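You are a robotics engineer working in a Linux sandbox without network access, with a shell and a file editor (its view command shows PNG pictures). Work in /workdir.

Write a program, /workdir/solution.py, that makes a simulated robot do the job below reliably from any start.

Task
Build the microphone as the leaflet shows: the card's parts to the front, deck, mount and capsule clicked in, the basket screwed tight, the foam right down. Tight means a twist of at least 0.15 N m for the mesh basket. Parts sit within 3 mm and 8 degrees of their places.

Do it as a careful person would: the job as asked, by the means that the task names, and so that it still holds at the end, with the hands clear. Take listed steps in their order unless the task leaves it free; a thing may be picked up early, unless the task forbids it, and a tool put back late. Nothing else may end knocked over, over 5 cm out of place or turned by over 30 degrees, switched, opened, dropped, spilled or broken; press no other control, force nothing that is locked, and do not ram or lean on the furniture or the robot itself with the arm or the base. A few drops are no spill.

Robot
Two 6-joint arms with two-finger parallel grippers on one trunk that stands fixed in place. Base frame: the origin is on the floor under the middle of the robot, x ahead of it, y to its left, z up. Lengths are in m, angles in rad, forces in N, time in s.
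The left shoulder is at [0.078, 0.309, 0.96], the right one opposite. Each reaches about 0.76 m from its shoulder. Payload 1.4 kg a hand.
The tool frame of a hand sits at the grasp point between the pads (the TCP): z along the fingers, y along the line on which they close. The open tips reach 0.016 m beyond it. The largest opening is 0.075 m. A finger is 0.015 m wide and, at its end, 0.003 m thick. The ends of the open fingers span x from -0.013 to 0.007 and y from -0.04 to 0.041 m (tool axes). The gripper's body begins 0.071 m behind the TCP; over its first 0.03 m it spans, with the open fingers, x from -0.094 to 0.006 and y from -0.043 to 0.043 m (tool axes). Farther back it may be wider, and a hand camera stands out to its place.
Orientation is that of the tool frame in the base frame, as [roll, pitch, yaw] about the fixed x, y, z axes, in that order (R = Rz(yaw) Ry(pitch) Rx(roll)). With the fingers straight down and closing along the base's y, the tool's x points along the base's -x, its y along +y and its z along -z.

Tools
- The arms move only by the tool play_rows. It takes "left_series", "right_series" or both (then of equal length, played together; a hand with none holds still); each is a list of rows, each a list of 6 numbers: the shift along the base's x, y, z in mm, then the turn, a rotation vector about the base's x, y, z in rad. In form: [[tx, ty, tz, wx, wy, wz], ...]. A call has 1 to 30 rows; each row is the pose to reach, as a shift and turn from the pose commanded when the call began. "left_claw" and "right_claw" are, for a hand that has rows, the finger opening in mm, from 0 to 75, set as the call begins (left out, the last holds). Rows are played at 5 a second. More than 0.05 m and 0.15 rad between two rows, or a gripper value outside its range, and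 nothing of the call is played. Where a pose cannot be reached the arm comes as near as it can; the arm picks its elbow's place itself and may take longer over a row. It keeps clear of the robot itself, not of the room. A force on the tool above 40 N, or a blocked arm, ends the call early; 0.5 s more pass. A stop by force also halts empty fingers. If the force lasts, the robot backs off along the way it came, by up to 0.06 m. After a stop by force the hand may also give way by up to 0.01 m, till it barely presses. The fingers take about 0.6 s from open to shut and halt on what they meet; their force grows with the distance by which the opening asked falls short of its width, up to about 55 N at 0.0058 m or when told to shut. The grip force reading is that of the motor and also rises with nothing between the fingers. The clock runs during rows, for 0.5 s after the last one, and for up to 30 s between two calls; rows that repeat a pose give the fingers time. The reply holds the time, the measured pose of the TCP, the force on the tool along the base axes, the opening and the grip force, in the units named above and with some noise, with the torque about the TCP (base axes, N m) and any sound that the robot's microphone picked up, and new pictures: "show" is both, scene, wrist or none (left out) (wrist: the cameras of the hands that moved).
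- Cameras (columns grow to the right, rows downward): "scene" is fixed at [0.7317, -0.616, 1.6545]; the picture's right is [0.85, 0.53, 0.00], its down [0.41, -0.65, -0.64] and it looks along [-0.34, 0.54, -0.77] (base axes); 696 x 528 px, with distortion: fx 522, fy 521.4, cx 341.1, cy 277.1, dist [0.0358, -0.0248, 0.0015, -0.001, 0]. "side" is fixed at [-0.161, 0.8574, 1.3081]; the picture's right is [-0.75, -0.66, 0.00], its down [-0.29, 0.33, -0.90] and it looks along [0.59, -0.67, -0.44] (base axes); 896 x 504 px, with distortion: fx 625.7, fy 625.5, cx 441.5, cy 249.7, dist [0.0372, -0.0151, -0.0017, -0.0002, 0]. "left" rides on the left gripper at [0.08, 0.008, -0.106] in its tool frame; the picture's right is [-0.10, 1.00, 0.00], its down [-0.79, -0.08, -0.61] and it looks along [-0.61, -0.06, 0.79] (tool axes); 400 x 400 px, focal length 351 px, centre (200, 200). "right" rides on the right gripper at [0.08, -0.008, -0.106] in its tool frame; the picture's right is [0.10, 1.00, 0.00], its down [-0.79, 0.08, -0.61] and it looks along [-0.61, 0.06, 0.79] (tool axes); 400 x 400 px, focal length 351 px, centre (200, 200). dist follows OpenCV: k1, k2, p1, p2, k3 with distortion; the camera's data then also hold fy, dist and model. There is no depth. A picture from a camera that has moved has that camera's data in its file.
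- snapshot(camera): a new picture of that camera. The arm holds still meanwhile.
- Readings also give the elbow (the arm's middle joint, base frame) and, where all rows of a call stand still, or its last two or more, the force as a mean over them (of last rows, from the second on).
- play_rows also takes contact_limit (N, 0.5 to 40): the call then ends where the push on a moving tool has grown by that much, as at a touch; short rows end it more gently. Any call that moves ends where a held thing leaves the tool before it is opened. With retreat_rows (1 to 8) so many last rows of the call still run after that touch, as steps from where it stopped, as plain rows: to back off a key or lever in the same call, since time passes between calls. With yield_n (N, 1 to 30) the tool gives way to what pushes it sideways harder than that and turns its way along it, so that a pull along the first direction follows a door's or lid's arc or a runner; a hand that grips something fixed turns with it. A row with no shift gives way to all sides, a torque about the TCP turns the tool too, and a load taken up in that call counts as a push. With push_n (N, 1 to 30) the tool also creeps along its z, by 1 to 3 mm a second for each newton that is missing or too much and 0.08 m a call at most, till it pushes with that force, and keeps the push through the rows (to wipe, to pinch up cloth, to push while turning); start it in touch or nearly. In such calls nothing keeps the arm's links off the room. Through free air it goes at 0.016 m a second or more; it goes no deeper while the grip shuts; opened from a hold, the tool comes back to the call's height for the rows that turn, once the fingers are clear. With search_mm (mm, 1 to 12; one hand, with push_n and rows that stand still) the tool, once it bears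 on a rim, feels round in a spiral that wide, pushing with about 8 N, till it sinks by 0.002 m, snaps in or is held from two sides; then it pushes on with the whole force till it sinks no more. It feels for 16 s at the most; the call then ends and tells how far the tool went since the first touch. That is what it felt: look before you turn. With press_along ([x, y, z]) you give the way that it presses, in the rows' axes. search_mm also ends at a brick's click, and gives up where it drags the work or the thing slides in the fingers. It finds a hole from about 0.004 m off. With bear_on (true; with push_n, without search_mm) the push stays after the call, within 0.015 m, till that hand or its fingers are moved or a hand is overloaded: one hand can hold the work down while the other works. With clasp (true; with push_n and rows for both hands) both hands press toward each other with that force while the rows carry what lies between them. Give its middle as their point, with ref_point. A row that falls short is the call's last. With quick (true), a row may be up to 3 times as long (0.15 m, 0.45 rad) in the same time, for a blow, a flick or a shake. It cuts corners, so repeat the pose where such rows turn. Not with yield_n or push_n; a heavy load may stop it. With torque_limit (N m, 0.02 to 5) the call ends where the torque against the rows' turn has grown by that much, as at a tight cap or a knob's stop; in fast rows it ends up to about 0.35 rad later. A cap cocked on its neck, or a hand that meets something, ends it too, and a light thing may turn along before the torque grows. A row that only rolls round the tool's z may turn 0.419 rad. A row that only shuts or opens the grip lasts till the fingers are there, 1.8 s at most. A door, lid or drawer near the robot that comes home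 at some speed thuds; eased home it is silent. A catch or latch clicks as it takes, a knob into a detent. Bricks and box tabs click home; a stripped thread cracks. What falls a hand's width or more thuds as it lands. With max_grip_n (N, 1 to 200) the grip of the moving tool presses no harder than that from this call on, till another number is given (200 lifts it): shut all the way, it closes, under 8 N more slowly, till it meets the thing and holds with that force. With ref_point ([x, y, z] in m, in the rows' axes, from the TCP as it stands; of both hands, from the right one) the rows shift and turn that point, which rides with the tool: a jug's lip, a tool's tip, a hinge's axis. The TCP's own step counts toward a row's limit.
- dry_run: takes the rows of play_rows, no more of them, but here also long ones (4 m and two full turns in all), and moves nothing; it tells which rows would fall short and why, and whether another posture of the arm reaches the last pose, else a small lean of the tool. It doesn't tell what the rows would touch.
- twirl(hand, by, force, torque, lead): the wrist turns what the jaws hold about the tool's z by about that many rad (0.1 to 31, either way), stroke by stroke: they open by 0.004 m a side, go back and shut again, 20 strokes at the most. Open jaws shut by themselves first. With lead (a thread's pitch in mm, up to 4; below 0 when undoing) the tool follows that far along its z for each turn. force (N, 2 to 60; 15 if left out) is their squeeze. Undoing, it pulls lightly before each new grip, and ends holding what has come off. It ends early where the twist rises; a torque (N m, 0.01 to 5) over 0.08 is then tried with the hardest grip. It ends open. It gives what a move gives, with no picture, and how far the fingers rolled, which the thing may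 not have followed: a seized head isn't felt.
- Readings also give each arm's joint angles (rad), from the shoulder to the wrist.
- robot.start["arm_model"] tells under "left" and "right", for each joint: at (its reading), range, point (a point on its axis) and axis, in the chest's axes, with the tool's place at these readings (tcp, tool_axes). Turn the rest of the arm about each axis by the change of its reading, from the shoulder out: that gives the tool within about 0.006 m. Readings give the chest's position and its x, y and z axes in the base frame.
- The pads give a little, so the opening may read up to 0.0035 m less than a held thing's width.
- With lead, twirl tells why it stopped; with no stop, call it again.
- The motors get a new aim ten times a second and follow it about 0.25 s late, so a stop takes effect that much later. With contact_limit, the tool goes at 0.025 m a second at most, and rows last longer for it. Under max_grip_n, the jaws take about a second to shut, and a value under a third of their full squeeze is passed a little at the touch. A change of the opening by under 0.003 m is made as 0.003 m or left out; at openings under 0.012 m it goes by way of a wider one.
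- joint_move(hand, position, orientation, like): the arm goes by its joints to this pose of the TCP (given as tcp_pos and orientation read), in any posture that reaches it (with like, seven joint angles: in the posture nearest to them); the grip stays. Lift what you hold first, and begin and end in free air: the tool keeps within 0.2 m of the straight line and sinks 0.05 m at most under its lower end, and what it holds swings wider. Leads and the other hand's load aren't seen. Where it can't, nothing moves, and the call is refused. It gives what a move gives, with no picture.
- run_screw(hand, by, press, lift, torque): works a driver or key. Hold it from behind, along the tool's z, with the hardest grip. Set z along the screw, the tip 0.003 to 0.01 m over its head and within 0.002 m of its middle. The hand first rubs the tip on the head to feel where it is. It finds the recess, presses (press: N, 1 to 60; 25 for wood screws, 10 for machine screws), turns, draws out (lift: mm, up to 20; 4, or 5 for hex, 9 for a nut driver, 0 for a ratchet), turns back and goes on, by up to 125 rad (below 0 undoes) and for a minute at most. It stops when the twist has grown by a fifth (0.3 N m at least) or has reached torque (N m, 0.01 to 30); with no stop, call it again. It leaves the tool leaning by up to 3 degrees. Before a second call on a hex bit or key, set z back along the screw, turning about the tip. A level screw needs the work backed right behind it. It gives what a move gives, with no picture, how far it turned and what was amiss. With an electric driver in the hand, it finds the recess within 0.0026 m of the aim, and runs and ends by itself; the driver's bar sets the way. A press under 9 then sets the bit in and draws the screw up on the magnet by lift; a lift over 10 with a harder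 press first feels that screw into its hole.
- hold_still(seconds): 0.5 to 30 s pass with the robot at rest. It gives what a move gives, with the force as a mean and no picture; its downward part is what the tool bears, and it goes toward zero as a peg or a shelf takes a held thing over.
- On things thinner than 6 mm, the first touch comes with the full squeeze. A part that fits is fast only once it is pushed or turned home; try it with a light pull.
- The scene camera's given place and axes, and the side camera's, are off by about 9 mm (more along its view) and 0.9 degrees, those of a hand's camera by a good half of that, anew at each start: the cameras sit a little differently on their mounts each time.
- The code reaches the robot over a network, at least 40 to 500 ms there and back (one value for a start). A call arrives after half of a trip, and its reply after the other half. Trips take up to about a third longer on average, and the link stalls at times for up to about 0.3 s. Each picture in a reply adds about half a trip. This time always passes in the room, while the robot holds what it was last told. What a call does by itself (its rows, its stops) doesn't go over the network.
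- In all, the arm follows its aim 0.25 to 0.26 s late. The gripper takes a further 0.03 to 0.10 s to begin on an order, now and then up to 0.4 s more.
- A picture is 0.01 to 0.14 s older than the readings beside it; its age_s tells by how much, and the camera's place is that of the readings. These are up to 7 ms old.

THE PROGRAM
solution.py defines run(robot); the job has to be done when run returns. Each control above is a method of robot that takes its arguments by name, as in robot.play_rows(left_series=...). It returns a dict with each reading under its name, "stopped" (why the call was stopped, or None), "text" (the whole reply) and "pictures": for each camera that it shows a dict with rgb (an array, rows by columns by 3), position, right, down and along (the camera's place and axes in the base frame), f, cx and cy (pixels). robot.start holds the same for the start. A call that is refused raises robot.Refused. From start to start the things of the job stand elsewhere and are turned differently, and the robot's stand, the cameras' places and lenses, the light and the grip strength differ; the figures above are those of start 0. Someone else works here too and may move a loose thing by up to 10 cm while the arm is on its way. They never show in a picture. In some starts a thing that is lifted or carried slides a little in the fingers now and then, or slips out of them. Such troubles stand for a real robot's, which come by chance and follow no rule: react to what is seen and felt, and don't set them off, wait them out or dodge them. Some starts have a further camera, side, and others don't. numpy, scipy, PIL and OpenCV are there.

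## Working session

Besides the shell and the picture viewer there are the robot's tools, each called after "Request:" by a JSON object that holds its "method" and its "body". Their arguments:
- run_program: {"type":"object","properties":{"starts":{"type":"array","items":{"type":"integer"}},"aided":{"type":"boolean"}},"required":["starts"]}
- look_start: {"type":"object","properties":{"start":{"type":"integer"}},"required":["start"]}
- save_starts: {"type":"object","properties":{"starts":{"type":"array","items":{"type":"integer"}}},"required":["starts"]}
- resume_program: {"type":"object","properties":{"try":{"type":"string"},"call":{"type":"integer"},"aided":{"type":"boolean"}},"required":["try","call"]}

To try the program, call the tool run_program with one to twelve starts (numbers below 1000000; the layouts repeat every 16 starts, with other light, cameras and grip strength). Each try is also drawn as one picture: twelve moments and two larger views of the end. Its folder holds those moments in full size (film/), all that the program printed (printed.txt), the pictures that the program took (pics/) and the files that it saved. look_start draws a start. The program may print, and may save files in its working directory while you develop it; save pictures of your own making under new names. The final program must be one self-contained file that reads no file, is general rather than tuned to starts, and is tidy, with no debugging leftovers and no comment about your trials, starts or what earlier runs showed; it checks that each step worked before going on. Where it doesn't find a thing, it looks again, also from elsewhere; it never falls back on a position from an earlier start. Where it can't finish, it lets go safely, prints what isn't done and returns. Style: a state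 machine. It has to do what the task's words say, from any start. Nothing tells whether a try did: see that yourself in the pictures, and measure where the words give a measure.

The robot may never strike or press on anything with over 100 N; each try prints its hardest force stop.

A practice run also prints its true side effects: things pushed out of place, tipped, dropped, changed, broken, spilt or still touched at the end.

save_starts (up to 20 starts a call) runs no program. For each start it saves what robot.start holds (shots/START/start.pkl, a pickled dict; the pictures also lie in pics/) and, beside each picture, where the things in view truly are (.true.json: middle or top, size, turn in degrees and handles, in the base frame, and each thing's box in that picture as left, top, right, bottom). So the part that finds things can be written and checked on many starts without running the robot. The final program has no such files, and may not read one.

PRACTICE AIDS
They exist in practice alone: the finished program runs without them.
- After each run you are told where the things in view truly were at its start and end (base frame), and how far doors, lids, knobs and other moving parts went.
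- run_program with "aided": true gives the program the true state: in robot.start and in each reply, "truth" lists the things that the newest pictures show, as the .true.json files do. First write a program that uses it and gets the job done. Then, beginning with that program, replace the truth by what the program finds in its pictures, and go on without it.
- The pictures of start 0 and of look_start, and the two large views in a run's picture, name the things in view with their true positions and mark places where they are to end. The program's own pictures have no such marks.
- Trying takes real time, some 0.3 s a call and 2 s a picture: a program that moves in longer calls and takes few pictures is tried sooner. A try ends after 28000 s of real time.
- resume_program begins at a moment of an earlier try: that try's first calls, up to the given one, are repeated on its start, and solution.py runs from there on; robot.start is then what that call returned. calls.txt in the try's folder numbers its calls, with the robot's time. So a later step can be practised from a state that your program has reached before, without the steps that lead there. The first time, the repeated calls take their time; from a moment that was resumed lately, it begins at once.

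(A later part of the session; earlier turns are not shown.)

Request:
{"method": "run_program", "body": {"starts": [78,72,80,81,82,83], "aided": true}}

```text
start 78: the program ran to its end; ended at 1491 s after 676 calls; force stops 0; side effects: none; picture: runs/051_start78/film.png
truly, at the start (base frame, m): microphone foot middle [0.376, -0.085, 0.833], turned 110.0 degrees; circuit card middle [0.351, 0.038, 0.787], turned 129.0 degrees; body tube middle [0.454, 0.033, 0.809], turned -91.0 degrees; foam hood middle [0.339, -0.35, 0.801], turned 80.0 degrees; capsule deck middle [0.451, 0.118, 0.78], turned -91.0 degrees; capsule mount middle [0.366, 0.12, 0.783], turned -91.0 degrees; microphone capsule middle [0.359, -0.23, 0.794], turned -91.0 degrees; mesh basket middle [0.45, -0.212, 0.792], turned 111.0 degrees; microphone kit board middle [0.407, -0.101, 0.779], turned -91.0 degrees; cassette deck power switch middle [0.609, 0.11, 0.835], turned to 0.0 degrees (shut 0.0, open 50.0); cassette deck rewind button middle [0.595, 0.035, 0.826], slid to -0.0 (shut 0.0, open 0.002); cassette deck play button middle [0.595, -0.005, 0.826], slid to -0.0 (shut 0.0, open 0.002); cassette deck dub button middle [0.595, -0.125, 0.826], slid to -0.0 (shut 0.0, open 0.002); cassette deck stop button middle [0.595, -0.085, 0.826], slid to -0.0 (shut 0.0, open 0.002); cassette deck input knob middle [0.61, -0.195, 0.831], turned to 162.0 degrees (shut 0.0, open 270.0); cassette deck forward button middle [0.595, -0.045, 0.826], slid to -0.0 (shut 0.0, open 0.002)
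truly, at the end (base frame, m): microphone foot middle [0.371, -0.072, 0.833], turned 88.0 degrees; circuit card middle [0.376, -0.073, 0.856], turned 88.0 degrees; body tube middle [0.371, -0.072, 0.857], turned -126.0 degrees; foam hood middle [0.371, -0.072, 0.955], turned -178.0 degrees; capsule deck middle [0.371, -0.072, 0.902], turned -92.0 degrees; capsule mount middle [0.371, -0.072, 0.916], turned -91.0 degrees; microphone capsule middle [0.371, -0.072, 0.944], turned -91.0 degrees; mesh basket middle [0.371, -0.072, 0.942], turned 152.0 degrees; microphone leaflet middle [0.416, 0.537, 0.893], turned -95.0 degrees; disc writer write button middle [0.58, -0.337, 0.802], slid to -0.0 (shut 0.0, open 0.002); disc writer verify button middle [0.58, -0.453, 0.802], slid to -0.0 (shut 0.0, open 0.002); microphone kit board middle [0.407, -0.101, 0.779], turned -91.0 degrees; cable tester test button middle [0.592, 0.295, 0.807], slid to -0.0 (shut 0.0, open 0.002); red test lead first plug middle [0.57, 0.466, 0.766], turned 180.0 degrees; adapter drawer middle [0.482, 0.462, 0.638], slid to 0.0 (shut 0.0, open 0.336); cassette deck input knob middle [0.61, -0.195, 0.831], turned to 162.0 degrees (shut 0.0, open 270.0)
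truly, parts that move: cassette deck power switch turns from 0 (shut) to 50 (open) degrees: 0 at the start, 0 to 0 on the way, 0 at the end; cassette deck rewind button slides from 0 (shut) to 2 (open) mm: -0 at the start, -0 to -0 on the way, -0 at the end; cassette deck play button slides from 0 (shut) to 2 (open) mm: -0 at the start, -0 to -0 on the way, -0 at the end; cassette deck dub button slides from 0 (shut) to 2 (open) mm: -0 at the start, -0 to -0 on the way, -0 at the end; cassette deck stop button slides from 0 (shut) to 2 (open) mm: -0 at the start, -0 to -0 on the way, -0 at the end; cassette deck input knob turns from 0 (shut) to 270 (open) degrees: 162 at the start, 162 to 162 on the way, 162 at the end; cassette deck forward button slides from 0 (shut) to 2 (open) mm: -0 at the start, -0 to -0 on the way, -0 at the end; cable tester test button slides from 0 (shut) to 2 (open) mm: -0 at the start, -0 to -0 on the way, -0 at the end
The microphone is built.

start 72: the program ran to its end; ended at 1796 s after 757 calls; force stops 0; side effects: none; picture: runs/051_start72/film.png
truly, at the start (base frame, m): microphone foot middle [0.408, -0.144, 0.833], turned -72.0 degrees; circuit card middle [0.402, 0.017, 0.774], turned -76.0 degrees; body tube middle [0.573, -0.081, 0.807], turned -89.0 degrees; foam hood middle [0.536, -0.515, 0.792], turned 112.0 degrees; capsule deck middle [0.5, 0.065, 0.78], turned -90.0 degrees; capsule mount middle [0.415, 0.065, 0.783], turned -90.0 degrees; microphone capsule middle [0.398, -0.31, 0.774], turned -120.0 degrees; mesh basket middle [0.505, -0.29, 0.804], turned -90.0 degrees; microphone kit board middle [0.46, -0.155, 0.779], turned -90.0 degrees; cassette deck dub button middle [0.645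, -0.225, 0.826], slid to -0.0 (shut 0.0, open 0.002); cassette deck stop button middle [0.645, -0.185, 0.826], slid to -0.0 (shut 0.0, open 0.002); cassette deck input knob middle [0.66, -0.295, 0.831], turned to 162.0 degrees (shut 0.0, open 270.0); cassette deck forward button middle [0.645, -0.145, 0.826], slid to -0.0 (shut 0.0, open 0.002); cassette deck play button middle [0.645, -0.105, 0.826], slid to -0.0 (shut 0.0, open 0.002); disc writer write button middle [0.63, -0.437, 0.802], slid to -0.0 (shut 0.0, open 0.002); cassette deck rewind button middle [0.645, -0.065, 0.826], slid to -0.0 (shut 0.0, open 0.002)
truly, at the end (base frame, m): microphone foot middle [0.408, -0.146, 0.833], turned 89.0 degrees; circuit card middle [0.414, -0.146, 0.856], turned 89.0 degrees; body tube middle [0.408, -0.146, 0.857], turned -40.0 degrees; foam hood middle [0.409, -0.146, 0.955], turned 178.0 degrees; capsule deck middle [0.408, -0.146, 0.902], turned -91.0 degrees; capsule mount middle [0.408, -0.146, 0.916], turned -91.0 degrees; microphone capsule middle [0.408, -0.146, 0.944], turned 89.0 degrees; mesh basket middle [0.408, -0.146, 0.942], turned -51.0 degrees; microphone leaflet middle [0.486, 0.381, 0.893], turned -89.0 degrees; microphone kit board middle [0.46, -0.155, 0.779], turned -90.0 degrees; disc writer write button middle [0.63, -0.437, 0.802], slid to -0.0 (shut 0.0, open 0.002); red test lead first plug middle [0.62, 0.366, 0.766], turned 180.0 degrees; cassette deck input knob middle [0.66, -0.295, 0.831], turned to 162.0 degrees (shut 0.0, open 270.0)
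truly, parts that move: cassette deck dub button slides from 0 (shut) to 2 (open) mm: -0 at the start, -0 to -0 on the way, -0 at the end; cassette deck stop button slides from 0 (shut) to 2 (open) mm: -0 at the start, -0 to -0 on the way, -0 at the end; cassette deck input knob turns from 0 (shut) to 270 (open) degrees: 162 at the start, 162 to 162 on the way, 162 at the end; cassette deck forward button slides from 0 (shut) to 2 (open) mm: -0 at the start, -0 to -0 on the way, -0 at the end; cassette deck play button slides from 0 (shut) to 2 (open) mm: -0 at the start, -0 to -0 on the way, -0 at the end; disc writer write button slides from 0 (shut) to 2 (open) mm: -0 at the start, -0 to -0 on the way, -0 at the end; cassette deck rewind button slides from 0 (shut) to 2 (open) mm: -0 at the start, -0 to -0 on the way, -0 at the end; cassette deck power switch turns from 0 (shut) to 50 (open) degrees: 0 at the start, 0 to 0 on the way, -0 at the end
take: the fingers do not get round the tube
The microphone is built.

start 80: the program ran to its end; ended at 1426 s after 660 calls; force stops 0; side effects: none; picture: runs/051_start80/film.png
truly, at the start (base frame, m): microphone foot middle [0.458, -0.132, 0.833], turned 5.0 degrees; circuit card middle [0.49, -0.023, 0.774], turned -39.0 degrees; body tube middle [0.601, 0.015, 0.809], turned -53.0 degrees; foam hood middle [0.554, -0.372, 0.801], turned -170.0 degrees; capsule deck middle [0.546, 0.101, 0.78], turned -88.0 degrees; capsule mount middle [0.461, 0.097, 0.783], turned -88.0 degrees; microphone capsule middle [0.475, -0.252, 0.794], turned -88.0 degrees; mesh basket middle [0.577, -0.267, 0.792], turned 13.0 degrees; microphone leaflet middle [0.516, 0.506, 0.893], turned -86.0 degrees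; microphone kit board middle [0.514, -0.121, 0.779], turned -88.0 degrees; cassette deck dub button middle [0.695, -0.175, 0.826], slid to -0.0 (shut 0.0, open 0.002); cassette deck input knob middle [0.71, -0.245, 0.831], turned to 162.0 degrees (shut 0.0, open 270.0); cassette deck stop button middle [0.695, -0.135, 0.826], slid to -0.0 (shut 0.0, open 0.002); disc writer write button middle [0.68, -0.387, 0.802], slid to -0.0 (shut 0.0, open 0.002); cassette deck forward button middle [0.695, -0.095, 0.826], slid to -0.0 (shut 0.0, open 0.002); red test lead first plug middle [0.67, 0.416, 0.766], turned 180.0 degrees
truly, at the end (base frame, m): microphone foot middle [0.48, -0.151, 0.833], turned 90.0 degrees; circuit card middle [0.486, -0.151, 0.856], turned 90.0 degrees; body tube middle [0.48, -0.15, 0.857], turned -3.0 degrees; foam hood middle [0.48, -0.151, 0.955], turned -139.0 degrees; capsule deck middle [0.48, -0.151, 0.902], turned -90.0 degrees; capsule mount middle [0.48, -0.151, 0.916], turned -92.0 degrees; microphone capsule middle [0.48, -0.151, 0.944], turned -91.0 degrees; mesh basket middle [0.48, -0.151, 0.942], turned 71.0 degrees; microphone leaflet middle [0.516, 0.506, 0.893], turned -86.0 degrees; microphone kit board middle [0.514, -0.12, 0.779], turned -88.0 degrees
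truly, parts that move: cassette deck dub button slides from 0 (shut) to 2 (open) mm: -0 at the start, -0 to -0 on the way, -0 at the end; cassette deck input knob turns from 0 (shut) to 270 (open) degrees: 162 at the start, 162 to 162 on the way, 162 at the end; cassette deck stop button slides from 0 (shut) to 2 (open) mm: -0 at the start, -0 to -0 on the way, -0 at the end; disc writer write button slides from 0 (shut) to 2 (open) mm: -0 at the start, -0 to -0 on the way, -0 at the end; cassette deck forward button slides from 0 (shut) to 2 (open) mm: -0 at the start, -0 to -0 on the way, -0 at the end; cassette deck rewind button slides from 0 (shut) to 2 (open) mm: -0 at the start, -0 to -0 on the way, -0 at the end; cassette deck play button slides from 0 (shut) to 2 (open) mm: -0 at the start, -0 to -0 on the way, -0 at the end; cable tester test button slides from 0 (shut) to 2 (open) mm: -0 at the start, -0 to -0 on the way, -0 at the end
The microphone is built.

start 81: the program ran to its end; ended at 1828 s after 760 calls; force stops 0; side effects: none; picture: runs/051_start81/film.png
truly, at the start (base frame, m): microphone foot middle [0.489, 0.031, 0.833], turned -15.0 degrees; circuit card middle [0.495, 0.178, 0.774], turned 69.0 degrees; body tube middle [0.437, 0.233, 0.809], turned -11.0 degrees; foam hood middle [0.483, -0.203, 0.801], turned -51.0 degrees; capsule deck middle [0.591, 0.204, 0.78], turned -103.0 degrees; capsule mount middle [0.486, 0.225, 0.783], turned -92.0 degrees; microphone capsule middle [0.474, -0.125, 0.794], turned -92.0 degrees; mesh basket middle [0.573, -0.114, 0.792], turned 99.0 degrees; microphone leaflet middle [0.539, 0.558, 0.893], turned -88.0 degrees; disc writer verify button middle [0.68,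 -0.453, 0.802], slid to -0.0 (shut 0.0, open 0.002)
truly, at the end (base frame, m): microphone foot middle [0.487, -0.012, 0.833], turned 86.0 degrees; body tube middle [0.487, -0.013, 0.857], turned -20.0 degrees; foam hood middle [0.486, -0.012, 0.955], turned -82.0 degrees; capsule deck middle [0.487, -0.012, 0.902], turned -94.0 degrees; capsule mount middle [0.487, -0.012, 0.916], turned -94.0 degrees; microphone capsule middle [0.487, -0.012, 0.944], turned -93.0 degrees; mesh basket middle [0.487, -0.012, 0.942], turned -141.0 degrees; microphone leaflet middle [0.539, 0.558, 0.893], turned -88.0 degrees
truly, parts that move: disc writer verify button slides from 0 (shut) to 2 (open) mm: -0 at the start, -0 to -0 on the way, -0 at the end; cassette deck rewind button slides from 0 (shut) to 2 (open) mm: -0 at the start, -0 to -0 on the way, -0 at the end; cassette deck power switch turns from 0 (shut) to 50 (open) degrees: 0 at the start, 0 to 0 on the way, 0 at the end; cassette deck play button slides from 0 (shut) to 2 (open) mm: -0 at the start, -0 to -0 on the way, -0 at the end; cassette deck forward button slides from 0 (shut) to 2 (open) mm: -0 at the start, -0 to -0 on the way, -0 at the end; cassette deck stop button slides from 0 (shut) to 2 (open) mm: -0 at the start, -0 to -0 on the way, -0 at the end; cassette deck dub button slides from 0 (shut) to 2 (open) mm: -0 at the start, -0 to -0 on the way, -0 at the end; cassette deck input knob turns from 0 (shut) to 270 (open) degrees: 162 at the start, 162 to 162 on the way, 162 at the end
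take: the fingers do not get round the foot
set_down: a move ended early (stopped in row 19 (left hand): the arm was blocked; the commanded pose is now the measured one)
set_down: a move ended early (stopped in row 22 (left hand): the arm was blocked; the commanded pose is now the measured one)
recover: a move ended early (stopped in row 26 (left hand): the arm was blocked; the commanded pose is now the measured one)
check: there is no free route
check: there is no free route
check: there is no free route
check: there is no free route
check: there is no free route
check: there is no free route
check: there is no free route
check: there is no free route
check: there is no free route
check: there is no free route
check: there is no free route
check: there is no free route
The microphone is built.

start 82: the program ran to its end; ended at 1656 s after 714 calls; force stops 0; side effects: none; picture: runs/051_start82/film.png
truly, at the start (base frame, m): microphone foot middle [0.479, 0.009, 0.833], turned 154.0 degrees; circuit card middle [0.399, 0.129, 0.802], turned -90.0 degrees; body tube middle [0.54, 0.362, 0.786], turned -1.0 degrees; foam hood middle [0.487, -0.21, 0.801], turned 17.0 degrees; capsule deck middle [0.49, 0.218, 0.78], turned -90.0 degrees; capsule mount middle [0.405, 0.218, 0.783], turned -90.0 degrees; microphone capsule middle [0.419, -0.163, 0.774], turned -123.0 degrees; mesh basket middle [0.493, -0.137, 0.804], turned -90.0 degrees; microphone kit board middle [0.449, -0.002, 0.779], turned -90.0 degrees; disc writer verify button middle [0.63, -0.403, 0.802], slid to -0.0 (shut 0.0, open 0.002); cassette deck power switch middle [0.659, 0.16, 0.835], turned to 0.0 degrees (shut 0.0, open 50.0); cassette deck rewind button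 middle [0.645, 0.085, 0.826], slid to -0.0 (shut 0.0, open 0.002); cassette deck play button middle [0.645, 0.045, 0.826], slid to -0.0 (shut 0.0, open 0.002); disc writer write button middle [0.63, -0.287, 0.802], slid to -0.0 (shut 0.0, open 0.002); drum sampler erase button middle [0.635, -0.575, 0.807], slid to -0.0 (shut 0.0, open 0.002); cassette deck forward button middle [0.645, 0.005, 0.826], slid to -0.0 (shut 0.0, open 0.002)
truly, at the end (base frame, m): microphone foot middle [0.413, -0.002, 0.833], turned -92.0 degrees; circuit card middle [0.408, -0.001, 0.856], turned -92.0 degrees; body tube middle [0.413, -0.001, 0.857], turned 64.0 degrees; foam hood middle [0.413, -0.002, 0.955], turned 15.0 degrees; capsule deck middle [0.413, -0.002, 0.902], turned -94.0 degrees; capsule mount middle [0.413, -0.002, 0.916], turned -93.0 degrees; microphone capsule middle [0.413, -0.002, 0.944], turned 86.0 degrees; mesh basket middle [0.413, -0.002, 0.942], turned -120.0 degrees; microphone leaflet middle [0.465, 0.574, 0.893], turned -94.0 degrees; disc writer verify button middle [0.63, -0.403, 0.802], slid to -0.0 (shut 0.0, open 0.002); cable tester test button middle [0.642, 0.345, 0.807], slid to -0.0 (shut 0.0, open 0.002); disc writer write button middle [0.63, -0.287, 0.802], slid to -0.0 (shut 0.0, open 0.002)
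truly, parts that move: disc writer verify button slides from 0 (shut) to 2 (open) mm: -0 at the start, -0 to -0 on the way, -0 at the end; cassette deck power switch turns from 0 (shut) to 50 (open) degrees: 0 at the start, 0 to 0 on the way, 0 at the end; cassette deck rewind button slides from 0 (shut) to 2 (open) mm: -0 at the start, -0 to -0 on the way, -0 at the end; cassette deck play button slides from 0 (shut) to 2 (open) mm: -0 at the start, -0 to -0 on the way, -0 at the end; disc writer write button slides from 0 (shut) to 2 (open) mm: -0 at the start, -0 to -0 on the way, -0 at the end; drum sampler erase button slides from 0 (shut) to 2 (open) mm: -0 at the start, -0 to -0 on the way, -0 at the end; cassette deck forward button slides from 0 (shut) to 2 (open) mm: -0 at the start, -0 to -0 on the way, -0 at the end; cable tester test button slides from 0 (shut) to 2 (open) mm: -0 at the start, -0 to -0 on the way, -0 at the end
take: there is no free route
insert: a move ended early (stopped in row 4 (right hand): the held thing left the tool; the commanded pose is now the measured one)
The microphone is built.

start 83: the program ran to its end; ended at 2193 s after 781 calls; force stops 0; side effects: none; picture: runs/051_start83/film.png
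truly, at the start (base frame, m): microphone foot middle [0.376, -0.025, 0.833], turned 149.0 degrees; circuit card middle [0.348, 0.095, 0.802], turned -89.0 degrees; body tube middle [0.491, -0.006, 0.809], turned 98.0 degrees; foam hood middle [0.383, -0.31, 0.801], turned -147.0 degrees; capsule deck middle [0.437, 0.187, 0.78], turned -89.0 degrees; capsule mount middle [0.337, 0.198, 0.774], turned 3.0 degrees; microphone capsule middle [0.33, -0.177, 0.774], turned 137.0 degrees; mesh basket middle [0.451, -0.168, 0.804], turned -89.0 degrees; microphone kit board middle [0.402, -0.034, 0.779], turned -89.0 degrees; cassette deck rewind button middle [0.595, 0.085, 0.826], slid to -0.0 (shut 0.0, open 0.002); cassette deck power switch middle [0.609, 0.16, 0.835], turned to 0.0 degrees (shut 0.0, open 50.0); cassette deck play button middle [0.595, 0.045, 0.826], slid to -0.0 (shut 0.0, open 0.002); cassette deck input knob middle [0.61, -0.145, 0.831], turned to 162.0 degrees (shut 0.0, open 270.0); cassette deck dub button middle [0.595, -0.075, 0.826], slid to -0.0 (shut 0.0, open 0.002); cassette deck forward button middle [0.595, 0.005, 0.826], slid to -0.0 (shut 0.0, open 0.002); disc writer write button middle [0.58, -0.287, 0.802], slid to -0.0 (shut 0.0, open 0.002)
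truly, at the end (base frame, m): microphone foot middle [0.363, -0.007, 0.833], turned -92.0 degrees; circuit card middle [0.357, -0.007, 0.856], turned -92.0 degrees; body tube middle [0.363, -0.007, 0.857], turned 123.0 degrees; foam hood middle [0.361, -0.007, 0.955], turned -178.0 degrees; capsule deck middle [0.362, -0.007, 0.902], turned -95.0 degrees; capsule mount middle [0.362, -0.007, 0.916], turned 84.0 degrees; microphone capsule middle [0.362, -0.007, 0.944], turned 84.0 degrees; mesh basket middle [0.362, -0.007, 0.942], turned -59.0 degrees; microphone leaflet middle [0.429, 0.55, 0.893], turned -89.0 degrees; disc writer verify button middle [0.58, -0.403, 0.802], slid to -0.0 (shut 0.0, open 0.002); disc writer write button middle [0.58, -0.287, 0.802], slid to -0.0 (shut 0.0, open 0.002); drum sampler erase button middle [0.585, -0.575, 0.807], slid to -0.0 (shut 0.0, open 0.002); microphone kit board middle [0.402, -0.034, 0.779], turned -89.0 degrees
truly, parts that move: cassette deck rewind button slides from 0 (shut) to 2 (open) mm: -0 at the start, -0 to -0 on the way, -0 at the end; cassette deck power switch turns from 0 (shut) to 50 (open) degrees: 0 at the start, 0 to 0 on the way, 0 at the end; cassette deck play button slides from 0 (shut) to 2 (open) mm: -0 at the start, -0 to -0 on the way, -0 at the end; cassette deck input knob turns from 0 (shut) to 270 (open) degrees: 162 at the start, 162 to 162 on the way, 162 at the end; cassette deck dub button slides from 0 (shut) to 2 (open) mm: -0 at the start, -0 to -0 on the way, -0 at the end; cassette deck forward button slides from 0 (shut) to 2 (open) mm: -0 at the start, -0 to -0 on the way, -0 at the end; disc writer write button slides from 0 (shut) to 2 (open) mm: -0 at the start,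 -0 to -0 on the way, -0 at the end; cassette deck stop button slides from 0 (shut) to 2 (open) mm: -0 at the start, -0 to -0 on the way, -0 at the end
take: the deck is not where it was expected
choose: the mount is not where it was expected
choose: the mount is not where it was expected
choose: the mount is not where it was expected
The microphone is built.
```

```bash
cd /workdir && python3 dev/sum.py 051 | grep -E "^0|TROUBLE|pop|MOVED" | cut -c1-220; ls runs/051_start81 | head -80 | tr '\n' ' '
```

```text
051_start72 756 
  145 tube: r40w46 [158 TROUBLE the fingers do not get round the tube] find(tube agr0.93 err[ -4.6 -10.3  -0.4]) r40w46 =xy[0. 0.] z48 yaw-130 tilt0 
  456 basket: r20w45 =xy[0. 0.] z141 yaw-138 tilt0 s s s s s s s s <679 pop> <682 snap> s <701 pop> <704 snap> s TIGHT(18.9: 27 26 22 32 59 deck0) =xy[0. 0.] z138 yaw-140 tilt0 
051_start78 675 
  391 basket: r60w45* =xy[0. 0.] z141 yaw65 tilt0 s s s s s s s s <604 pop> <607 snap> s TIGHT(18.9: 25 26 22 26 39 deck0) =xy[0. 0.] z138 yaw64 tilt0 
051_start80 658 
  33 foot: r10w37>mat [55 MOVED mesh basket [-1. 7. 0.]] 
  139 tube: r40w46 [155 MOVED body tube [ 1. -2. 0.]] =xy[-1. 0.] z48 yaw-95 tilt0 
  192 deck: r40w46* [210 MOVED capsule deck [ 1. -2. 0.]] =xy[0. 0.] z123 yaw-179 tilt0 push_home p24 <248 snap> p28 =xy[0. 0.] z122 yaw-179 tilt0 
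  331 basket: r120w45>mat l90w45* =xy[0. 0.] z141 yaw-17 tilt0 s s s s s s s s <582 pop> <585 snap> s <602 pop> <605 snap> s TIGHT(19.2: 19.2 True 25 28 32 deck0) =xy[0. 0.] z138 yaw-19 tilt0 
051_start81 759 
  31 foot: l30w37>mat [43 TROUBLE the fingers do not get round the foot] find(foot agr0.86 err[-1.2  5.9  0.6]) l50w37>mat [80 MOVED mesh basket [-7. -1. 0.]] [82 STOP stopped in row 19 (left hand): the arm was blocked; 
  397 basket: r90w45* [415 MOVED mesh basket [9. 2. 0.]] [418 MOVED mesh basket [ 2. 0. -1.]] [420 MOVED mesh basket [-2. 0. 0.]] [429 MOVED mesh basket [-3. 0. 1.]] =xy[0. 0.] z141 yaw133 tilt0 s s s s s s s s s s s s s
051_start82 713 
  114 tube: l60w46* [116 TROUBLE there is no free route] find(tube agr0.80 err[-11.9   2.4  -1.6]) l70w46* =xy[-1. 0.] z48 yaw155 tilt180 
  375 basket: r30w45 =xy[3. 2.] z144 yaw-15 tilt1 s s s s s s s s s s s <657 pop> <660 snap> s TIGHT(20.2: True 6 19 24 33 deck-2) =xy[0. 0.] z138 yaw-28 tilt0 
  678 foam: r30w58 [701 STOP stopped in row 4 (right hand): the held thing left the tool; the comma] [702 TROUBLE a move ended early (stopped in row 4 (right hand): the held thing left] =xy[0. 0.] z154 yaw107 tilt0
051_start83 779 find(mount agr0.53 err[  -8.3 -373.6    1.1]) find(mount agr0.53 err[ -12.  -369.     8.2]) 
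  183 deck: l20w46 [186 MOVED capsule deck [ -8. -100. 0.]] [188 TROUBLE the deck is not where it was expected] find(deck agr0.91 err[-2.1 -5.5 -0.4]) r20w46 p24 <237 snap> p28 =xy[0. 0.] z122 yaw-1 tilt0 
  245 mount: [247 TROUBLE the mount is not where it was expected] find(mount agr0.00 err[156.2 261.6   0.5]) find(mount agr0.61 err[220.8 150.9  -3.4]) [287 TROUBLE the mount is not where it was expected] find(mount agr0
  494 basket: r20w45 =xy[0. 0.] z141 yaw35 tilt0 s s s s s s s s <692 pop> <695 snap> s <709 pop> <712 snap> s <726 pop> <729 snap> s TIGHT(19.3: 30 31 32 29 43 deck-3) =xy[-1. 0.] z138 yaw33 tilt0 
c0031_choose.state c0031_locate.state c0031_take.state c0043_recover.state c0045_locate.state c0059_choose.state c0059_take.state c0081_set_down.state c0083_recover.state c0084_choose.state c0084_locate.state c0084_set_down.state c0084_take.state c0086_recover.state c0088_recover.state c0089_choose.state c0089_locate.state c0089_set_down.state c0089_take.state c0099_choose.state c0099_take.state c0116_set_down.state c0127_choose.state c0127_take.state c0143_set_down.state c0152_choose.state c0152_take.state c0166_insert.state c0180_check.state c0185_choose.state c0185_take.state c0197_insert.state c0250_check.state c0254_choose.state c0254_take.state c0271_insert.state c0298_check.state c0304_choose.state c0304_take.state c0319_insert.state c0354_check.state c0360_choose.state c0360_take.state c0372_insert.state c0393_check.state c0397_choose.state c0397_take.state c0430_insert.state c0456_check.state c0460_tighten.state c0699_check.state c0699_recover.state c0701_check.state c0701_choose.state c0701_locate.state c0701_recover.state c0703_check.state c0703_choose.state c0703_locate.state c0703_recover.state c0705_check.state c0705_choose.state c0705_locate.state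 c0705_recover.state c0707_check.state c0707_choose.state c0707_locate.state c0707_recover.state c0709_check.state c0709_choose.state c0709_locate.state c0709_recover.state c0711_check.state c0711_choose.state c0711_locate.state c0711_recover.state c0713_check.state c0713_choose.state c0713_locate.state c0713_recover.state 
```

```bash
cd /workdir && cat src/ma_hands.py src/md_job.py
```

```text
# ----------------------------------------------------------------------------- handling

SOFT_GRIP = 0.0035
GOOD_MATCH, SURE_MATCH = 0.5, 0.8
PARKED = {hand: frame((0.24, 0.38 * np.sign(SHOULDER[hand][1]), 1.0), tool_axes(0, 0.1)) for hand in HANDS}


class Lost(Trouble):
    """A part is not where it was thought to be."""

    def __init__(self, part):
        super().__init__(f"the {part.name} is not where it was expected")
        self.part = part


class Hands:
    """Moves the arms about, and picks parts up and puts them down."""

    def __init__(self, bench):
        self.bench, self.rig = bench, bench.rig

    def go(self, arm, q, clear_way=True):
        """Move by a free route; the other arm makes way if it has to."""
        route = self.bench.space(arm).route(arm.joints(), q)
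        if route is None and clear_way:
            self.park(self.rig.other(arm))
            route = self.bench.space(arm).route(arm.joints(), q)
        if route is None:
            raise Trouble("there is no free route")
        self.rig.follow(arm, sampled(route, 0.03 if arm.held else 0.04))
        self.check_grip(arm)

    def reach(self, arm, pose):
        self.go(arm, arm.joints_for(pose))

    def park(self, arm):
        q = arm.solve(PARKED[arm.hand])[0]
        if travel(arm.joints(), q) > 0.03:
            self.go(arm, q, clear_way=False)
        if not arm.held and arm.opening < WIDE_OPEN - 0.005:
            self.rig.grip(arm, WIDE_OPEN)

    def get_ready(self, arm, opening=WIDE_OPEN):
        """Give an empty hand the bench to itself, and set its fingers where there is room to."""
        self.park(self.rig.other(arm))
        if Space(arm, self.bench.blocks(), opening=min(opening, WIDE_OPEN)).clearance(arm.joints()[None])[0] < 0.003:
            self.park(arm)
        if abs(arm.opening - opening) > 0.003:
            self.rig.grip(arm, opening)

    def withdraw(self, arm, distance=0.04):
        """Draw the open fingers away from what lies between them."""
        pose = arm.pose()
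        ways = unit([Z - pose[:3, 2], Z - 3 * pose[:3, 2], -pose[:3, 2], Z, Z - X, 0.3 * Z - X])
        for goal in shifted(pose, np.vstack([ways, ways / 2]) * distance):
            if arm.solve(goal)[1] > -0.01:
                self.rig.glide(arm, goal, 0.007)
                return

    def watch(self, arm, point, poses, across):
        """Bring the other hand's camera to see a point from aside and across a direction, clear of this arm at these poses."""
        watcher = self.rig.other(arm)
        q, sight = camera_poses(watcher, point, (0.17, 0.3), (200, 150), 5000)
        eyes = (watcher.pose(q) @ watcher.camera_seat())[:, :3, 3]
        bodies = [self.bench.body(arm, arm.solve(pose)[0]) for pose in poses]
        other = tuple(np.concatenate(part) for part in zip(*bodies))
        cost = (8 * norm(eyes - point) + 2.5 * (unit(sight[:, :2]) @ unit(across[:2])) ** 2 + 4 * (sight[:, 2] + 0.42) ** 2
                + 0.5 * travel(watcher.joints(), q))
        space = Space(watcher, self.bench.blocks(), other)
        for rows in np.array_split(np.argsort(cost), 1 + len(q) // 200):
            gaps = space.clearance(q[rows])
            if np.any(gaps > 0.028):
                self.go(watcher, q[rows[np.where(gaps > 0.028, cost[rows] - 15 * gaps, np.inf).argmin()]], clear_way=False)
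                return watcher
        raise Trouble("the other hand finds no place to look from")

    @staticmethod
    def is_gripping(arm):
        return arm.opening > 0.4 * min(arm.width, 0.012)

    def check_grip(self, arm):
        """Make sure that the fingers have not closed on nothing."""
        if arm.held and not self.is_gripping(arm):
            raise Trouble(f"the {arm.held.name} slipped out")

    def opening_for(self, arm, part, tool, width):
        """The widest opening for the fingers that the things round a part allow."""
        q = arm.solve(backed_off(tool, np.array([[0], [0.015]])))[0]
        spares = np.array([LOOKING_OPENING, 0.014, 0.01, SPARE_OPENING])
        gaps = np.array([Space(arm, self.bench.blocks([part]), opening=min(width + spare, WIDE_OPEN)).clearance(q).min()
                         for spare in spares])
        return width + spares[np.argmax(gaps >= np.minimum(0.3 * spares, gaps[-1] - 0.0003))]

    def sight(self, arm, part, stages=FROM_AFAR):
        """Measure the pose of a part that lies before the hand, also after it has shifted or rolled a little."""
        bench, expected = self.bench, part.pose
        if part.is_guided():
            quality = bench.examine([arm], [part, *bench.beneath(part)], {part: SEATING}, stages)[part].quality
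        elif (quality := bench.examine([arm], [part], {part: AT_REST}, stages)[part].quality) < SURE_MATCH and part is not bench.foot:
            x, y, yaw = grid(np.linspace(-0.024, 0.024, 13), np.linspace(-0.024, 0.024, 13), np.linspace(-0.3, 0.3, 5))
            trials = nudged(expected @ frame(part.shape.centre), np.c_[x, y, 0 * x, 0 * x, 0 * x, yaw]) @ frame(-part.shape.centre)
            quality = bench.examine([arm], [part], {part: AT_REST}, stages, trials)[part].quality
        if quality < GOOD_MATCH:
            raise Lost(part)

    def approach(self, arm, part, tool):
        """Bring the open fingers round a part, getting into line before they come near it. Returns whether they are there."""
        stops, step = np.array([0.036, 0.026, 0.016, 0]), 0.01
        narrow = Space(arm, [], opening=max(arm.opening - 0.016, 0))
        near = narrow.gap(arm.solve(backed_off(tool, stops[1:3, None]))[0], [block.moved(part.pose) for block in part.hull]) < 0
        for stop in stops[np.argmax([*near, True]):]:
            self.rig.glide(arm, backed_off(tool, stop + 0.001 + 0.001 * bool(stop)), step)
            if self.rig.settle(arm, backed_off(tool, stop), Z * 0.01, 0.001 if stop else 0.0008) > (0.006 if stop else 0.004):
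                return False
            step = 0.004
        return True

    def take(self, part, move):
        """Grip a part with the hold chosen for a move."""
        arm = move.arm
        self.get_ready(arm, move.width + LOOKING_OPENING)
        part.pose = part.pose @ inverse(move.turn)
        self.reach(arm, backed_off(part.pose @ move.hold, STANDOFF))
        expected = part.middle()
        self.sight(arm, part)
        if norm(part.middle() - expected) > 0.012:
            raise Lost(part)
        tool = part.pose @ move.hold
        opening = self.opening_for(arm, part, tool, move.width)
        self.rig.grip(arm, opening)
        there = self.approach(arm, part, tool)
        grip = inverse(arm.pose()) @ part.pose
        if there:
            self.rig.grip(arm, 0 if part.squeeze else move.width - SOFT_GRIP, part.squeeze or 200)
        if not there or part.squeeze and abs(arm.opening - move.width + 0.0009) > min(0.004, 0.4 * move.width):
            self.rig.grip(arm, opening)
            self.withdraw(arm)
            raise Lost(part) if there else Trouble(f"the fingers do not get round the {part.name}")
        arm.held, arm.width = part, arm.opening
        arm.grip = shifted(grip, -Y * transform(grip, move.hold[:3, 3])[1])

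    def lift(self, arm, height=LIFT):
        arm.burden = 1.1 * arm.held.weight
        self.rig.glide(arm, shifted(arm.pose(), Z * height), 0.006, free=False)
        arm.burden = arm.held.weight
        self.check_grip(arm)

    def find_in_hand(self, arm, arms=None):
        """Measure how the part sits in the hand, also after it has slid. Returns whether it shows there."""
        part, arms, grip = arm.held, arms or [arm], arm.grip
        if self.bench.examine(arms, [part])[part].quality > 0.65:
            return True
        x, z, turn = grid(np.linspace(-0.016, 0.016, 9), np.linspace(-0.016, 0.016, 9), np.linspace(-0.6, 0.6, 9))
        slides = frame(Z * 0.01) @ frame(np.c_[x, 0 * x, z], about(Y, turn)) @ frame(-Z * 0.01)
        shows = self.bench.examine(arms, [part], trials=arm.pose() @ slides @ grip)[part].quality > 0.4
        arm.grip = arm.grip if shows else grip
        return shows

    def let_go(self, arm, play=RELEASE_OPENING):
        part = arm.held
        self.rig.relax(arm)
        part.pose = arm.pose() @ arm.grip
        self.rig.grip(arm, arm.opening + play + 0.001)
        arm.held = None
        self.withdraw(arm)

    def put(self, arm, pose):
        """Set the held part down."""
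        part = arm.held
        self.reach(arm, shifted(pose @ inverse(arm.grip), Z * 0.025))
        if part is not self.bench.foot:
            self.find_in_hand(arm)
        tool = pose @ inverse(arm.grip)
        self.rig.glide(arm, shifted(tool, Z * 0.008), 0.005)
        self.rig.settle(arm, shifted(tool, Z * 0.006), arm.grip[:3, 3], 0.002, 3)
        self.rig.glide(arm, shifted(tool, -Z * 0.003), 0.002, free=False)
        self.let_go(arm)
        part.pose = frame((*part.pose[:2, 3], pose[2, 3]), pose[:3, :3])
        self.sight(arm, part, (25, *FROM_AFAR))

    def lay_down(self, arm):
        """Get rid of the held part at a near place on the mat."""
        move = Chooser(self.bench, arm.held).putting_down()
        if move is None:
            raise Trouble(f"there is no place to put the {arm.held.name}")
        self.put(arm, move.goal)

    def come_clear(self, arm):
        """After a trouble: see what the hand still holds, and raise it from whatever it is near."""
        if not arm.burden:
            self.rig.relax(arm)
        part, shows = arm.held, True
        if part:
            shows = self.is_gripping(arm) and (part is self.bench.foot or self.find_in_hand(arm))
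            part.pose = arm.pose() @ arm.grip
            if not self.is_gripping(arm) or not (shows or part.squeeze):
                arm.held, arm.burden = None, 0.0
                self.bench.lose(part)
        if arm.held and part.is_guided():
            if part.rise() < part.engaged + 0.002:
                self.let_go(arm)
            else:
                self.lift(arm, part.mouths[0] + HOVER - part.rise())
        space = self.bench.space(arm, self.bench.lost)
        exits = [q for q in space.exits(arm.joints()) if space.is_free(arm.joints(), q, 0.01)]
        if exits and arm.pose()[2, 3] < MAT + 0.13:
            self.rig.follow(arm, sampled([arm.joints(), max(exits, key=lambda q: arm.pose(q)[2, 3])], 0.015))
        if arm.held and not shows:
            self.lay_down(arm)


# ----------------------------------------------------------------------------- the job

MOST_TROUBLES, MOST_MOVES, MOST_MISSES, MOST_PUSHES, MOST_DARING = 12, 16, 2, 4, 2
SEATED = 0.0022


class State(enum.Enum):
    SURVEY = "survey"
    LOCATE = "locate"
    CHOOSE = "choose"
    TAKE = "take"
    SET_DOWN = "set_down"
    INSERT = "insert"
    CHECK = "check"
    PUSH_HOME = "push_home"
    TIGHTEN = "tighten"
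    NEXT_PART = "next_part"
    RECOVER = "recover"
    FINISH = "finish"
    GIVE_UP = "give_up"


class Job:
    """The state machine. Each state is a method that does one step, checks it and returns the next state."""

    def __init__(self, robot):
        self.robot, self.rig = robot, Rig(robot)
        self.bench = Bench(self.rig)
        self.hands = Hands(self.bench)
        self.scout, self.fitter = Scout(self.hands), Fitter(self.hands)
        self.screwer = Screwer(self.fitter, next(part for part in self.bench.parts if part.shape is BASKET))
        self.to_do = list(self.bench.parts)
        self.site = self.move = self.aim = None
        self.counts = collections.Counter()

    @property
    def part(self):
        return self.to_do[0]

    def run(self, state=State.SURVEY):
        while state:
            try:
                state = getattr(self, state.value)()
            except (Trouble, self.robot.Refused) as trouble:
                print(f"{state.value}: {trouble}")
                state = self.after(state, trouble)
        print("Not done: " + ", ".join(part.name for part in self.to_do) if self.to_do else "The microphone is built.")

    def after(self, state, trouble):
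        """The state that deals with a trouble."""
        if isinstance(trouble, Lost):
            self.bench.lose(trouble.part)
        elif state in (State.TAKE, State.SET_DOWN, State.INSERT):
            self.bench.failures.append((self.move.arm.hand, self.aim))
            self.counts["misses"] += 1
            if state is State.TAKE and not self.move.arm.held:
                self.bench.lose(self.part)
        self.counts["troubles"] += 1
        if state in (State.FINISH, State.GIVE_UP):
            return state if self.counts["troubles"] < MOST_TROUBLES + 3 else None
        return State.RECOVER if self.counts["troubles"] <= MOST_TROUBLES else State.GIVE_UP

    def survey(self):
        for arm in self.rig.arms.values():
            self.rig.synchronise(arm)
        self.bench.lost = self.scout.survey()
        return State.LOCATE

    def locate(self):
        for part in list(self.bench.lost):
            self.scout.locate(part)
            self.bench.lost.remove(part)
        return State.CHOOSE

    def choose(self):
        part, bench = self.part, self.bench
        if not bench.holder(part):
            if part.is_guided():
                return State.CHECK
            if part.shape is MOUNT and abs(part.pose[2, 2]) < 0.7:
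                self.scout.tell_ends(part)
        if part is not bench.foot:
            bench.built = bench.beneath(part)
        self.counts["moves"] += 1
        if part is bench.foot and self.site is None:
            self.site = Chooser(bench, part).building_site()
        for daring in range(MOST_DARING + 1):
            chooser = Chooser(bench, part, daring)
            if part is bench.foot:
                self.move = chooser.toward(self.site) if self.counts["moves"] < 6 else None
            else:
                start_afresh = chooser.holder and self.counts["misses"] >= MOST_MISSES
                self.move = None if start_afresh or self.counts["moves"] > MOST_MOVES else chooser.next_move()
            if not self.move and chooser.holder:
                self.move = chooser.putting_down()
            if self.move:
                return State.TAKE
            if part is bench.foot and not chooser.holder:
                return State.NEXT_PART
        if not bench.holder(part):
            bench.lose(part)
        raise Trouble(f"no hand has a way to move the {part.name}")

    def take(self):
        arm = self.move.arm
        self.aim = self.part.pose @ inverse(self.move.turn) @ self.move.hold
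        if arm.held:
            arm.grip = arm.grip @ inverse(self.move.turn)
        else:
            self.hands.take(self.part, self.move)
            self.counts["misses"] = 0
            self.hands.lift(arm)
        return State.INSERT if self.move.goal is None else State.SET_DOWN

    def set_down(self):
        self.aim = self.move.goal @ self.move.hold
        self.hands.put(self.move.arm, self.move.goal)
        return State.CHOOSE

    def insert(self):
        self.aim = self.part.home() @ self.move.hold
        self.fitter.insert(self.move.arm, self.move.through)
        return State.CHECK

    def check(self):
        part = self.part
        self.fitter.measure(part, self.scout.face(part))
        if part not in self.bench.built:
            self.bench.built.append(part)
        clipped = self.bench.open_clips(part) <= 0
        if part.shape is BASKET and not (self.counts["tight"] and clipped):
            return State.TIGHTEN if part.rise() < part.engaged + SEATED else State.PUSH_HOME
        return State.NEXT_PART if part.rise() < SEATED and (clipped or not part.click) else State.PUSH_HOME

    def push_home(self):
        part = self.part
        self.counts["pushes"] += 1
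        if self.counts["pushes"] > MOST_PUSHES:
            return State.GIVE_UP
        move = Chooser(self.bench, part).straight_home(part.turns[:1]) if part.squeeze else None
        if move:
            self.hands.take(part, move)
            self.fitter.push_home(move.arm)
            self.hands.let_go(move.arm)
        else:
            self.fitter.tamp(part)
        return State.CHECK

    def tighten(self):
        self.screwer.tighten()
        self.counts["tight"] = 1
        return State.CHECK

    def next_part(self):
        self.to_do.pop(0)
        self.counts.clear()
        self.bench.failures.clear()
        return State.CHOOSE if self.to_do else State.FINISH

    def recover(self):
        for arm in self.rig.arms.values():
            self.hands.come_clear(arm)
        return State.SURVEY if self.bench.foot.pose is None else State.LOCATE

    def finish(self):
        for arm in self.rig.arms.values():
            self.hands.park(arm)

    def give_up(self):
        for arm in self.rig.arms.values():
            self.hands.come_clear(arm)
            if arm.held:
                self.hands.lay_down(arm)
        return State.FINISH


def run(robot):
    Job(robot).run()
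```

```bash
cd /workdir && python3 dev/sum.py 051 | awk '/^051_start81/,/^051_start82/' | cut -c1-1500; python3 dev/sum.py 051 | awk '/^051_start83/,0' | cut -c1-1500; sed -n '/^ *59\b/,/^ *100\b/p' runs/051_start81/trace.txt | cut -c1-220 | head -70
```

```text
051_start81 759 
  31 foot: l30w37>mat [43 TROUBLE the fingers do not get round the foot] find(foot agr0.86 err[-1.2  5.9  0.6]) l50w37>mat [80 MOVED mesh basket [-7. -1. 0.]] [82 STOP stopped in row 19 (left hand): the arm was blocked; the commanded pose] [83 TROUBLE a move ended early (stopped in row 19 (left hand): the arm was blocked] l49w37>mat [85 STOP stopped in row 22 (left hand): the arm was blocked; the commanded pose] [86 TROUBLE a move ended early (stopped in row 22 (left hand): the arm was blocked] [87 STOP stopped in row 26 (left hand): the arm was blocked; the commanded pose] [88 TROUBLE a move ended early (stopped in row 26 (left hand): the arm was blocked] l49w37>mat r30w37>mat 
  127 card: l110w32>mat l90w32* =xy[6. 0.] z54 yaw0 tilt0 
  185 tube: l30w46 rim(243) =xy[0. 0.] z48 yaw-106 tilt0 
  254 deck: l30w46 <294 snap> p24 =xy[0. 0.] z122 yaw-180 tilt0 
  304 mount: l30w16 p18 p21 <350 snap> p24 =xy[0. 0.] z132 yaw-180 tilt0 
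  360 capsule: r30w32 <390 snap> p18 =xy[0. 0.] z153 yaw-179 tilt0 
  397 basket: r90w45* [415 MOVED mesh basket [9. 2. 0.]] [418 MOVED mesh basket [ 2. 0. -1.]] [420 MOVED mesh basket [-2. 0. 0.]] [429 MOVED mesh basket [-3. 0. 1.]] =xy[0. 0.] z141 yaw133 tilt0 s s s s s s s s s s s s s s s TIGHT(19.0: 30 29 30 31 40 deck0) [699 TROUBLE there is no free route] [701 TROUBLE there is no free route] [703 TROUBLE there is no free route] [705 TROUBLE there is no free route] [707 TROUBLE there is no free route] [709 TROUBLE there is no free route] [711 TROUBLE there is no free route] [713 TROUBLE there is no free route] [715 TROUBLE there is no free route] [717 TROUBLE there is no free route] [719 TROUBLE there is no free route] [721 TROUBLE there is no free route] =xy[0. 0.] z138 yaw133 tilt0 
  730 foam: r40w58 [738 STOP stopped in row 1 (right hand): the held thing left the tool; the comma] rim(749) =xy[-1. 0.] z154 yaw-168 tilt0
051_start82 713 
051_start83 779 find(mount agr0.53 err[  -8.3 -373.6    1.1]) find(mount agr0.53 err[ -12.  -369.     8.2]) 
  63 foot: l30w37>mat 
  96 card: l30w2* =xy[-6. -1.] z54 yaw0 tilt1 
  133 tube: r20w46 =xy[-1. 0.] z48 yaw-145 tilt0 
  183 deck: l20w46 [186 MOVED capsule deck [ -8. -100. 0.]] [188 TROUBLE the deck is not where it was expected] find(deck agr0.91 err[-2.1 -5.5 -0.4]) r20w46 p24 <237 snap> p28 =xy[0. 0.] z122 yaw-1 tilt0 
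  245 mount: [247 TROUBLE the mount is not where it was expected] find(mount agr0.00 err[156.2 261.6   0.5]) find(mount agr0.61 err[220.8 150.9  -3.4]) [287 TROUBLE the mount is not where it was expected] find(mount agr0.00 err[ 92.8 268.9   0.5]) find(mount agr0.61 err[-2.  -3.9  2.9]) [324 TROUBLE the mount is not where it was expected] find(mount agr0.92 err[ 0.1 -3.9  0.5]) l80w16* =xy[-1. 0.] z133 yaw178 tilt0 push_home p18 p21 <397 snap> p24 =xy[0. 0.] z132 yaw178 tilt0 
  404 capsule: r118w32>mat l80w32* =xy[-1. 0.] z155 yaw178 tilt0 push_home p18 <487 snap> p21 =xy[0. 0.] z153 yaw178 tilt0 
  494 basket: r20w45 =xy[0. 0.] z141 yaw35 tilt0 s s s s s s s s <692 pop> <695 snap> s <709 pop> <712 snap> s <726 pop> <729 snap> s TIGHT(19.3: 30 31 32 29 43 deck-3) =xy[-1. 0.] z138 yaw33 tilt0 
  748 foam: r30w58 [760 STOP stopped in row 1 (right hand): the held thing left the tool; the comma] =xy[-2. 0.] z154 yaw-86 tilt0
59   find foot agr0.86 odds1.18 n26788 at[487.8  36.9 833.6] up[-0. -0. 10.] err[-1.2  5.9  0.6]
59 CHOOSE foot t199
59   move left cost-3.7 w37 lean50 through=False goal=(array([486.7,  -4.3, 769. ]), array([ 0.,  0., 10.]))
59 TAKE foot t199
63   ex  foot 97/92/241 d[-0.1 -0.8 -0.1  0.  -0.  -2.2] 
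80 MOVED mesh basket [-7. -1.  0.]
80   taken w37.1/36.8 dev[ 0.   0.8 -0.2]
81 SET_DOWN foot t249
82 STOP stopped in row 19 (left hand): the arm was blocked; the commanded pose is now the measured one
83 TROUBLE a move ended early (stopped in row 19 (left hand): the arm was blocked; the commanded pose is now the measured one)
83 RECOVER foot t255
84 LOCATE foot t257
84 CHOOSE foot t257
84   move left cost-2.8 w37 lean49 through=False goal=(array([486.7,  25.7, 769. ]), array([ 0.,  0., 10.]))
84 TAKE foot t257
84 SET_DOWN foot t257
85 STOP stopped in row 22 (left hand): the arm was blocked; the commanded pose is now the measured one
86 TROUBLE a move ended early (stopped in row 22 (left hand): the arm was blocked; the commanded pose is now the measured one)
86 RECOVER foot t264
87 STOP stopped in row 26 (left hand): the arm was blocked; the commanded pose is now the measured one
88 TROUBLE a move ended early (stopped in row 26 (left hand): the arm was blocked; the commanded pose is now the measured one)
88 RECOVER foot t272
89 LOCATE foot t273
89 CHOOSE foot t273
89   move left cost0.7 w37 lean49 through=False goal=(array([486.7,  -4.3, 769. ]), array([ 0.,  0., 10.]))
89 TAKE foot t273
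89 SET_DOWN foot t273
99   ex  foot 94/91/399 d[ 7.6  1.6  0.1  0.1 -0.  -1.4] 
99 CHOOSE foot t295
99   move right cost2.0 w37 lean30 through=False goal=(array([486.7,  -4.3, 769. ]), array([ 0.,  0., 10.]))
99 TAKE foot t295
105   ex  foot 96/79/358 d[ 0.6 -0.  -0.2  0.   0.1  1.1] 
115   taken w36.9/36.8 dev[-0.   0.5 -0. ]
116 SET_DOWN foot t335
127   ex  foot 94/78/424 d[ 0.2 -0.9 -0.1  0.1  0.  -0.3] 
127 CHOOSE foot t357
127 NEXT_PART foot t357
127 CHOOSE card t357
127   move left cost18.5 w32 lean110 through=False goal=(array([525.6, 138.4, 787.2]), array([ 0. ,  9.7, -2.4]))
127 TAKE card t357
133   ex  card 64/94/87 d[ 0.2  0.  -0.1  0.   0.1  0.5] 
134   ex T card 64/95/85 d[ 0.2 -0.1 -0.1  0.   0.1  0. ] 
142   taken w31.1/32.0 dev[ 0.  -0.5  0. ]
143 SET_DOWN card t395
145   ex  card 79/83/103 d[ 0.3  0.1 -0.1 -0.2  0.3  0.4] 
152   ex  card 74/94/114 d[ 0.3  0.9 -0.2 -0.1  0.   0.1] 
152 CHOOSE card t416
152   move left cost9.3 w32 lean90 through=False goal=None
152 TAKE card t416
155   ex  card 82/91/130 d[-0.  -0.4 -0.1  0.   0.  -0. ] 
165   taken w31.1/32.0 dev[-0.   0.5 -0. ]
166 INSERT card t442
170   ex  card 78/78/249 89/89/571 d[-0.2 -0.1 -0.5 -0.1  0.4 -0.2] off[-1.6  2.8 82.9][ 0.7  0.  -0.4] TRUE xy[ 3. -1.] z137 yaw-1 tilt0
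174   ex  card 80/75/245 89/90/582 d[-0.1  0.1 -0.1 -0.2  0.   0.1] off[-0.5 -0.1 77.8][-0.6  0.2  0.1] TRUE xy[5. 0.] z131 yaw0 tilt1
176     sink 68 h69.8
177     lower 57 h58.1
180 CHECK card t480
185   ex T card 92/69/36 87/92/530 d[  0.9   0.8 -58.    0.2  -1.    0.2] off[ 1.5 -1.   0.1][-0.9 -0.2  1.2] TRUE xy[6. 0.] z54 yaw0 tilt0
185 NEXT_PART card t502
185 CHOOSE tube t502
185   move left cost2.2 w46 lean30 through=True goal=None
185 TAKE tube t502
189   ex  tube 93/90/241 d[ 0.1 -0.4 -0.2  0.   0.1  0.5] 
196   taken w45.4/45.8 dev[0.3 0.2 0.3]
197 INSERT tube t533
201   ex  tube 74/84/379 84/92/539 100/82/25 d[ 0.3 -0.4 -0.6  0.5 -0.8 -0.1] off[ 3.   3.5 94.2][0.4 0.5 0. ] TRUE xy[-3.  4.] z142 yaw-107 tilt0
212   ex  tube 77/85/376 85/93/520 100/84/23 d[-0.  -0.2  0.3  0.3  0.2  0.2] off[-0.4  1.8 80.6][ 0.4 -0.1 -0. ] TRUE xy[-2.  0.] z128 yaw-107 tilt1
218   ex  tube 81/85/380 86/91/540 100/79/26 d[-0.1  0.1  0.  -0.  -0.1  0.2] off[ 0.7 -1.4 83.8][0.2 0.5 0. ] TRUE xy[1. 2.] z131 yaw-106 tilt0
221   ex  tube 80/84/375 84/92/529 100/82/26 d[ 0.   0.  -0.1  0.1 -0.   0.1] off[-0.3 -0.6 83.7][0.2 0.5 0. ] TRUE xy[1. 1.] z131 yaw-106 tilt0
222     sink 74 h75.1
```

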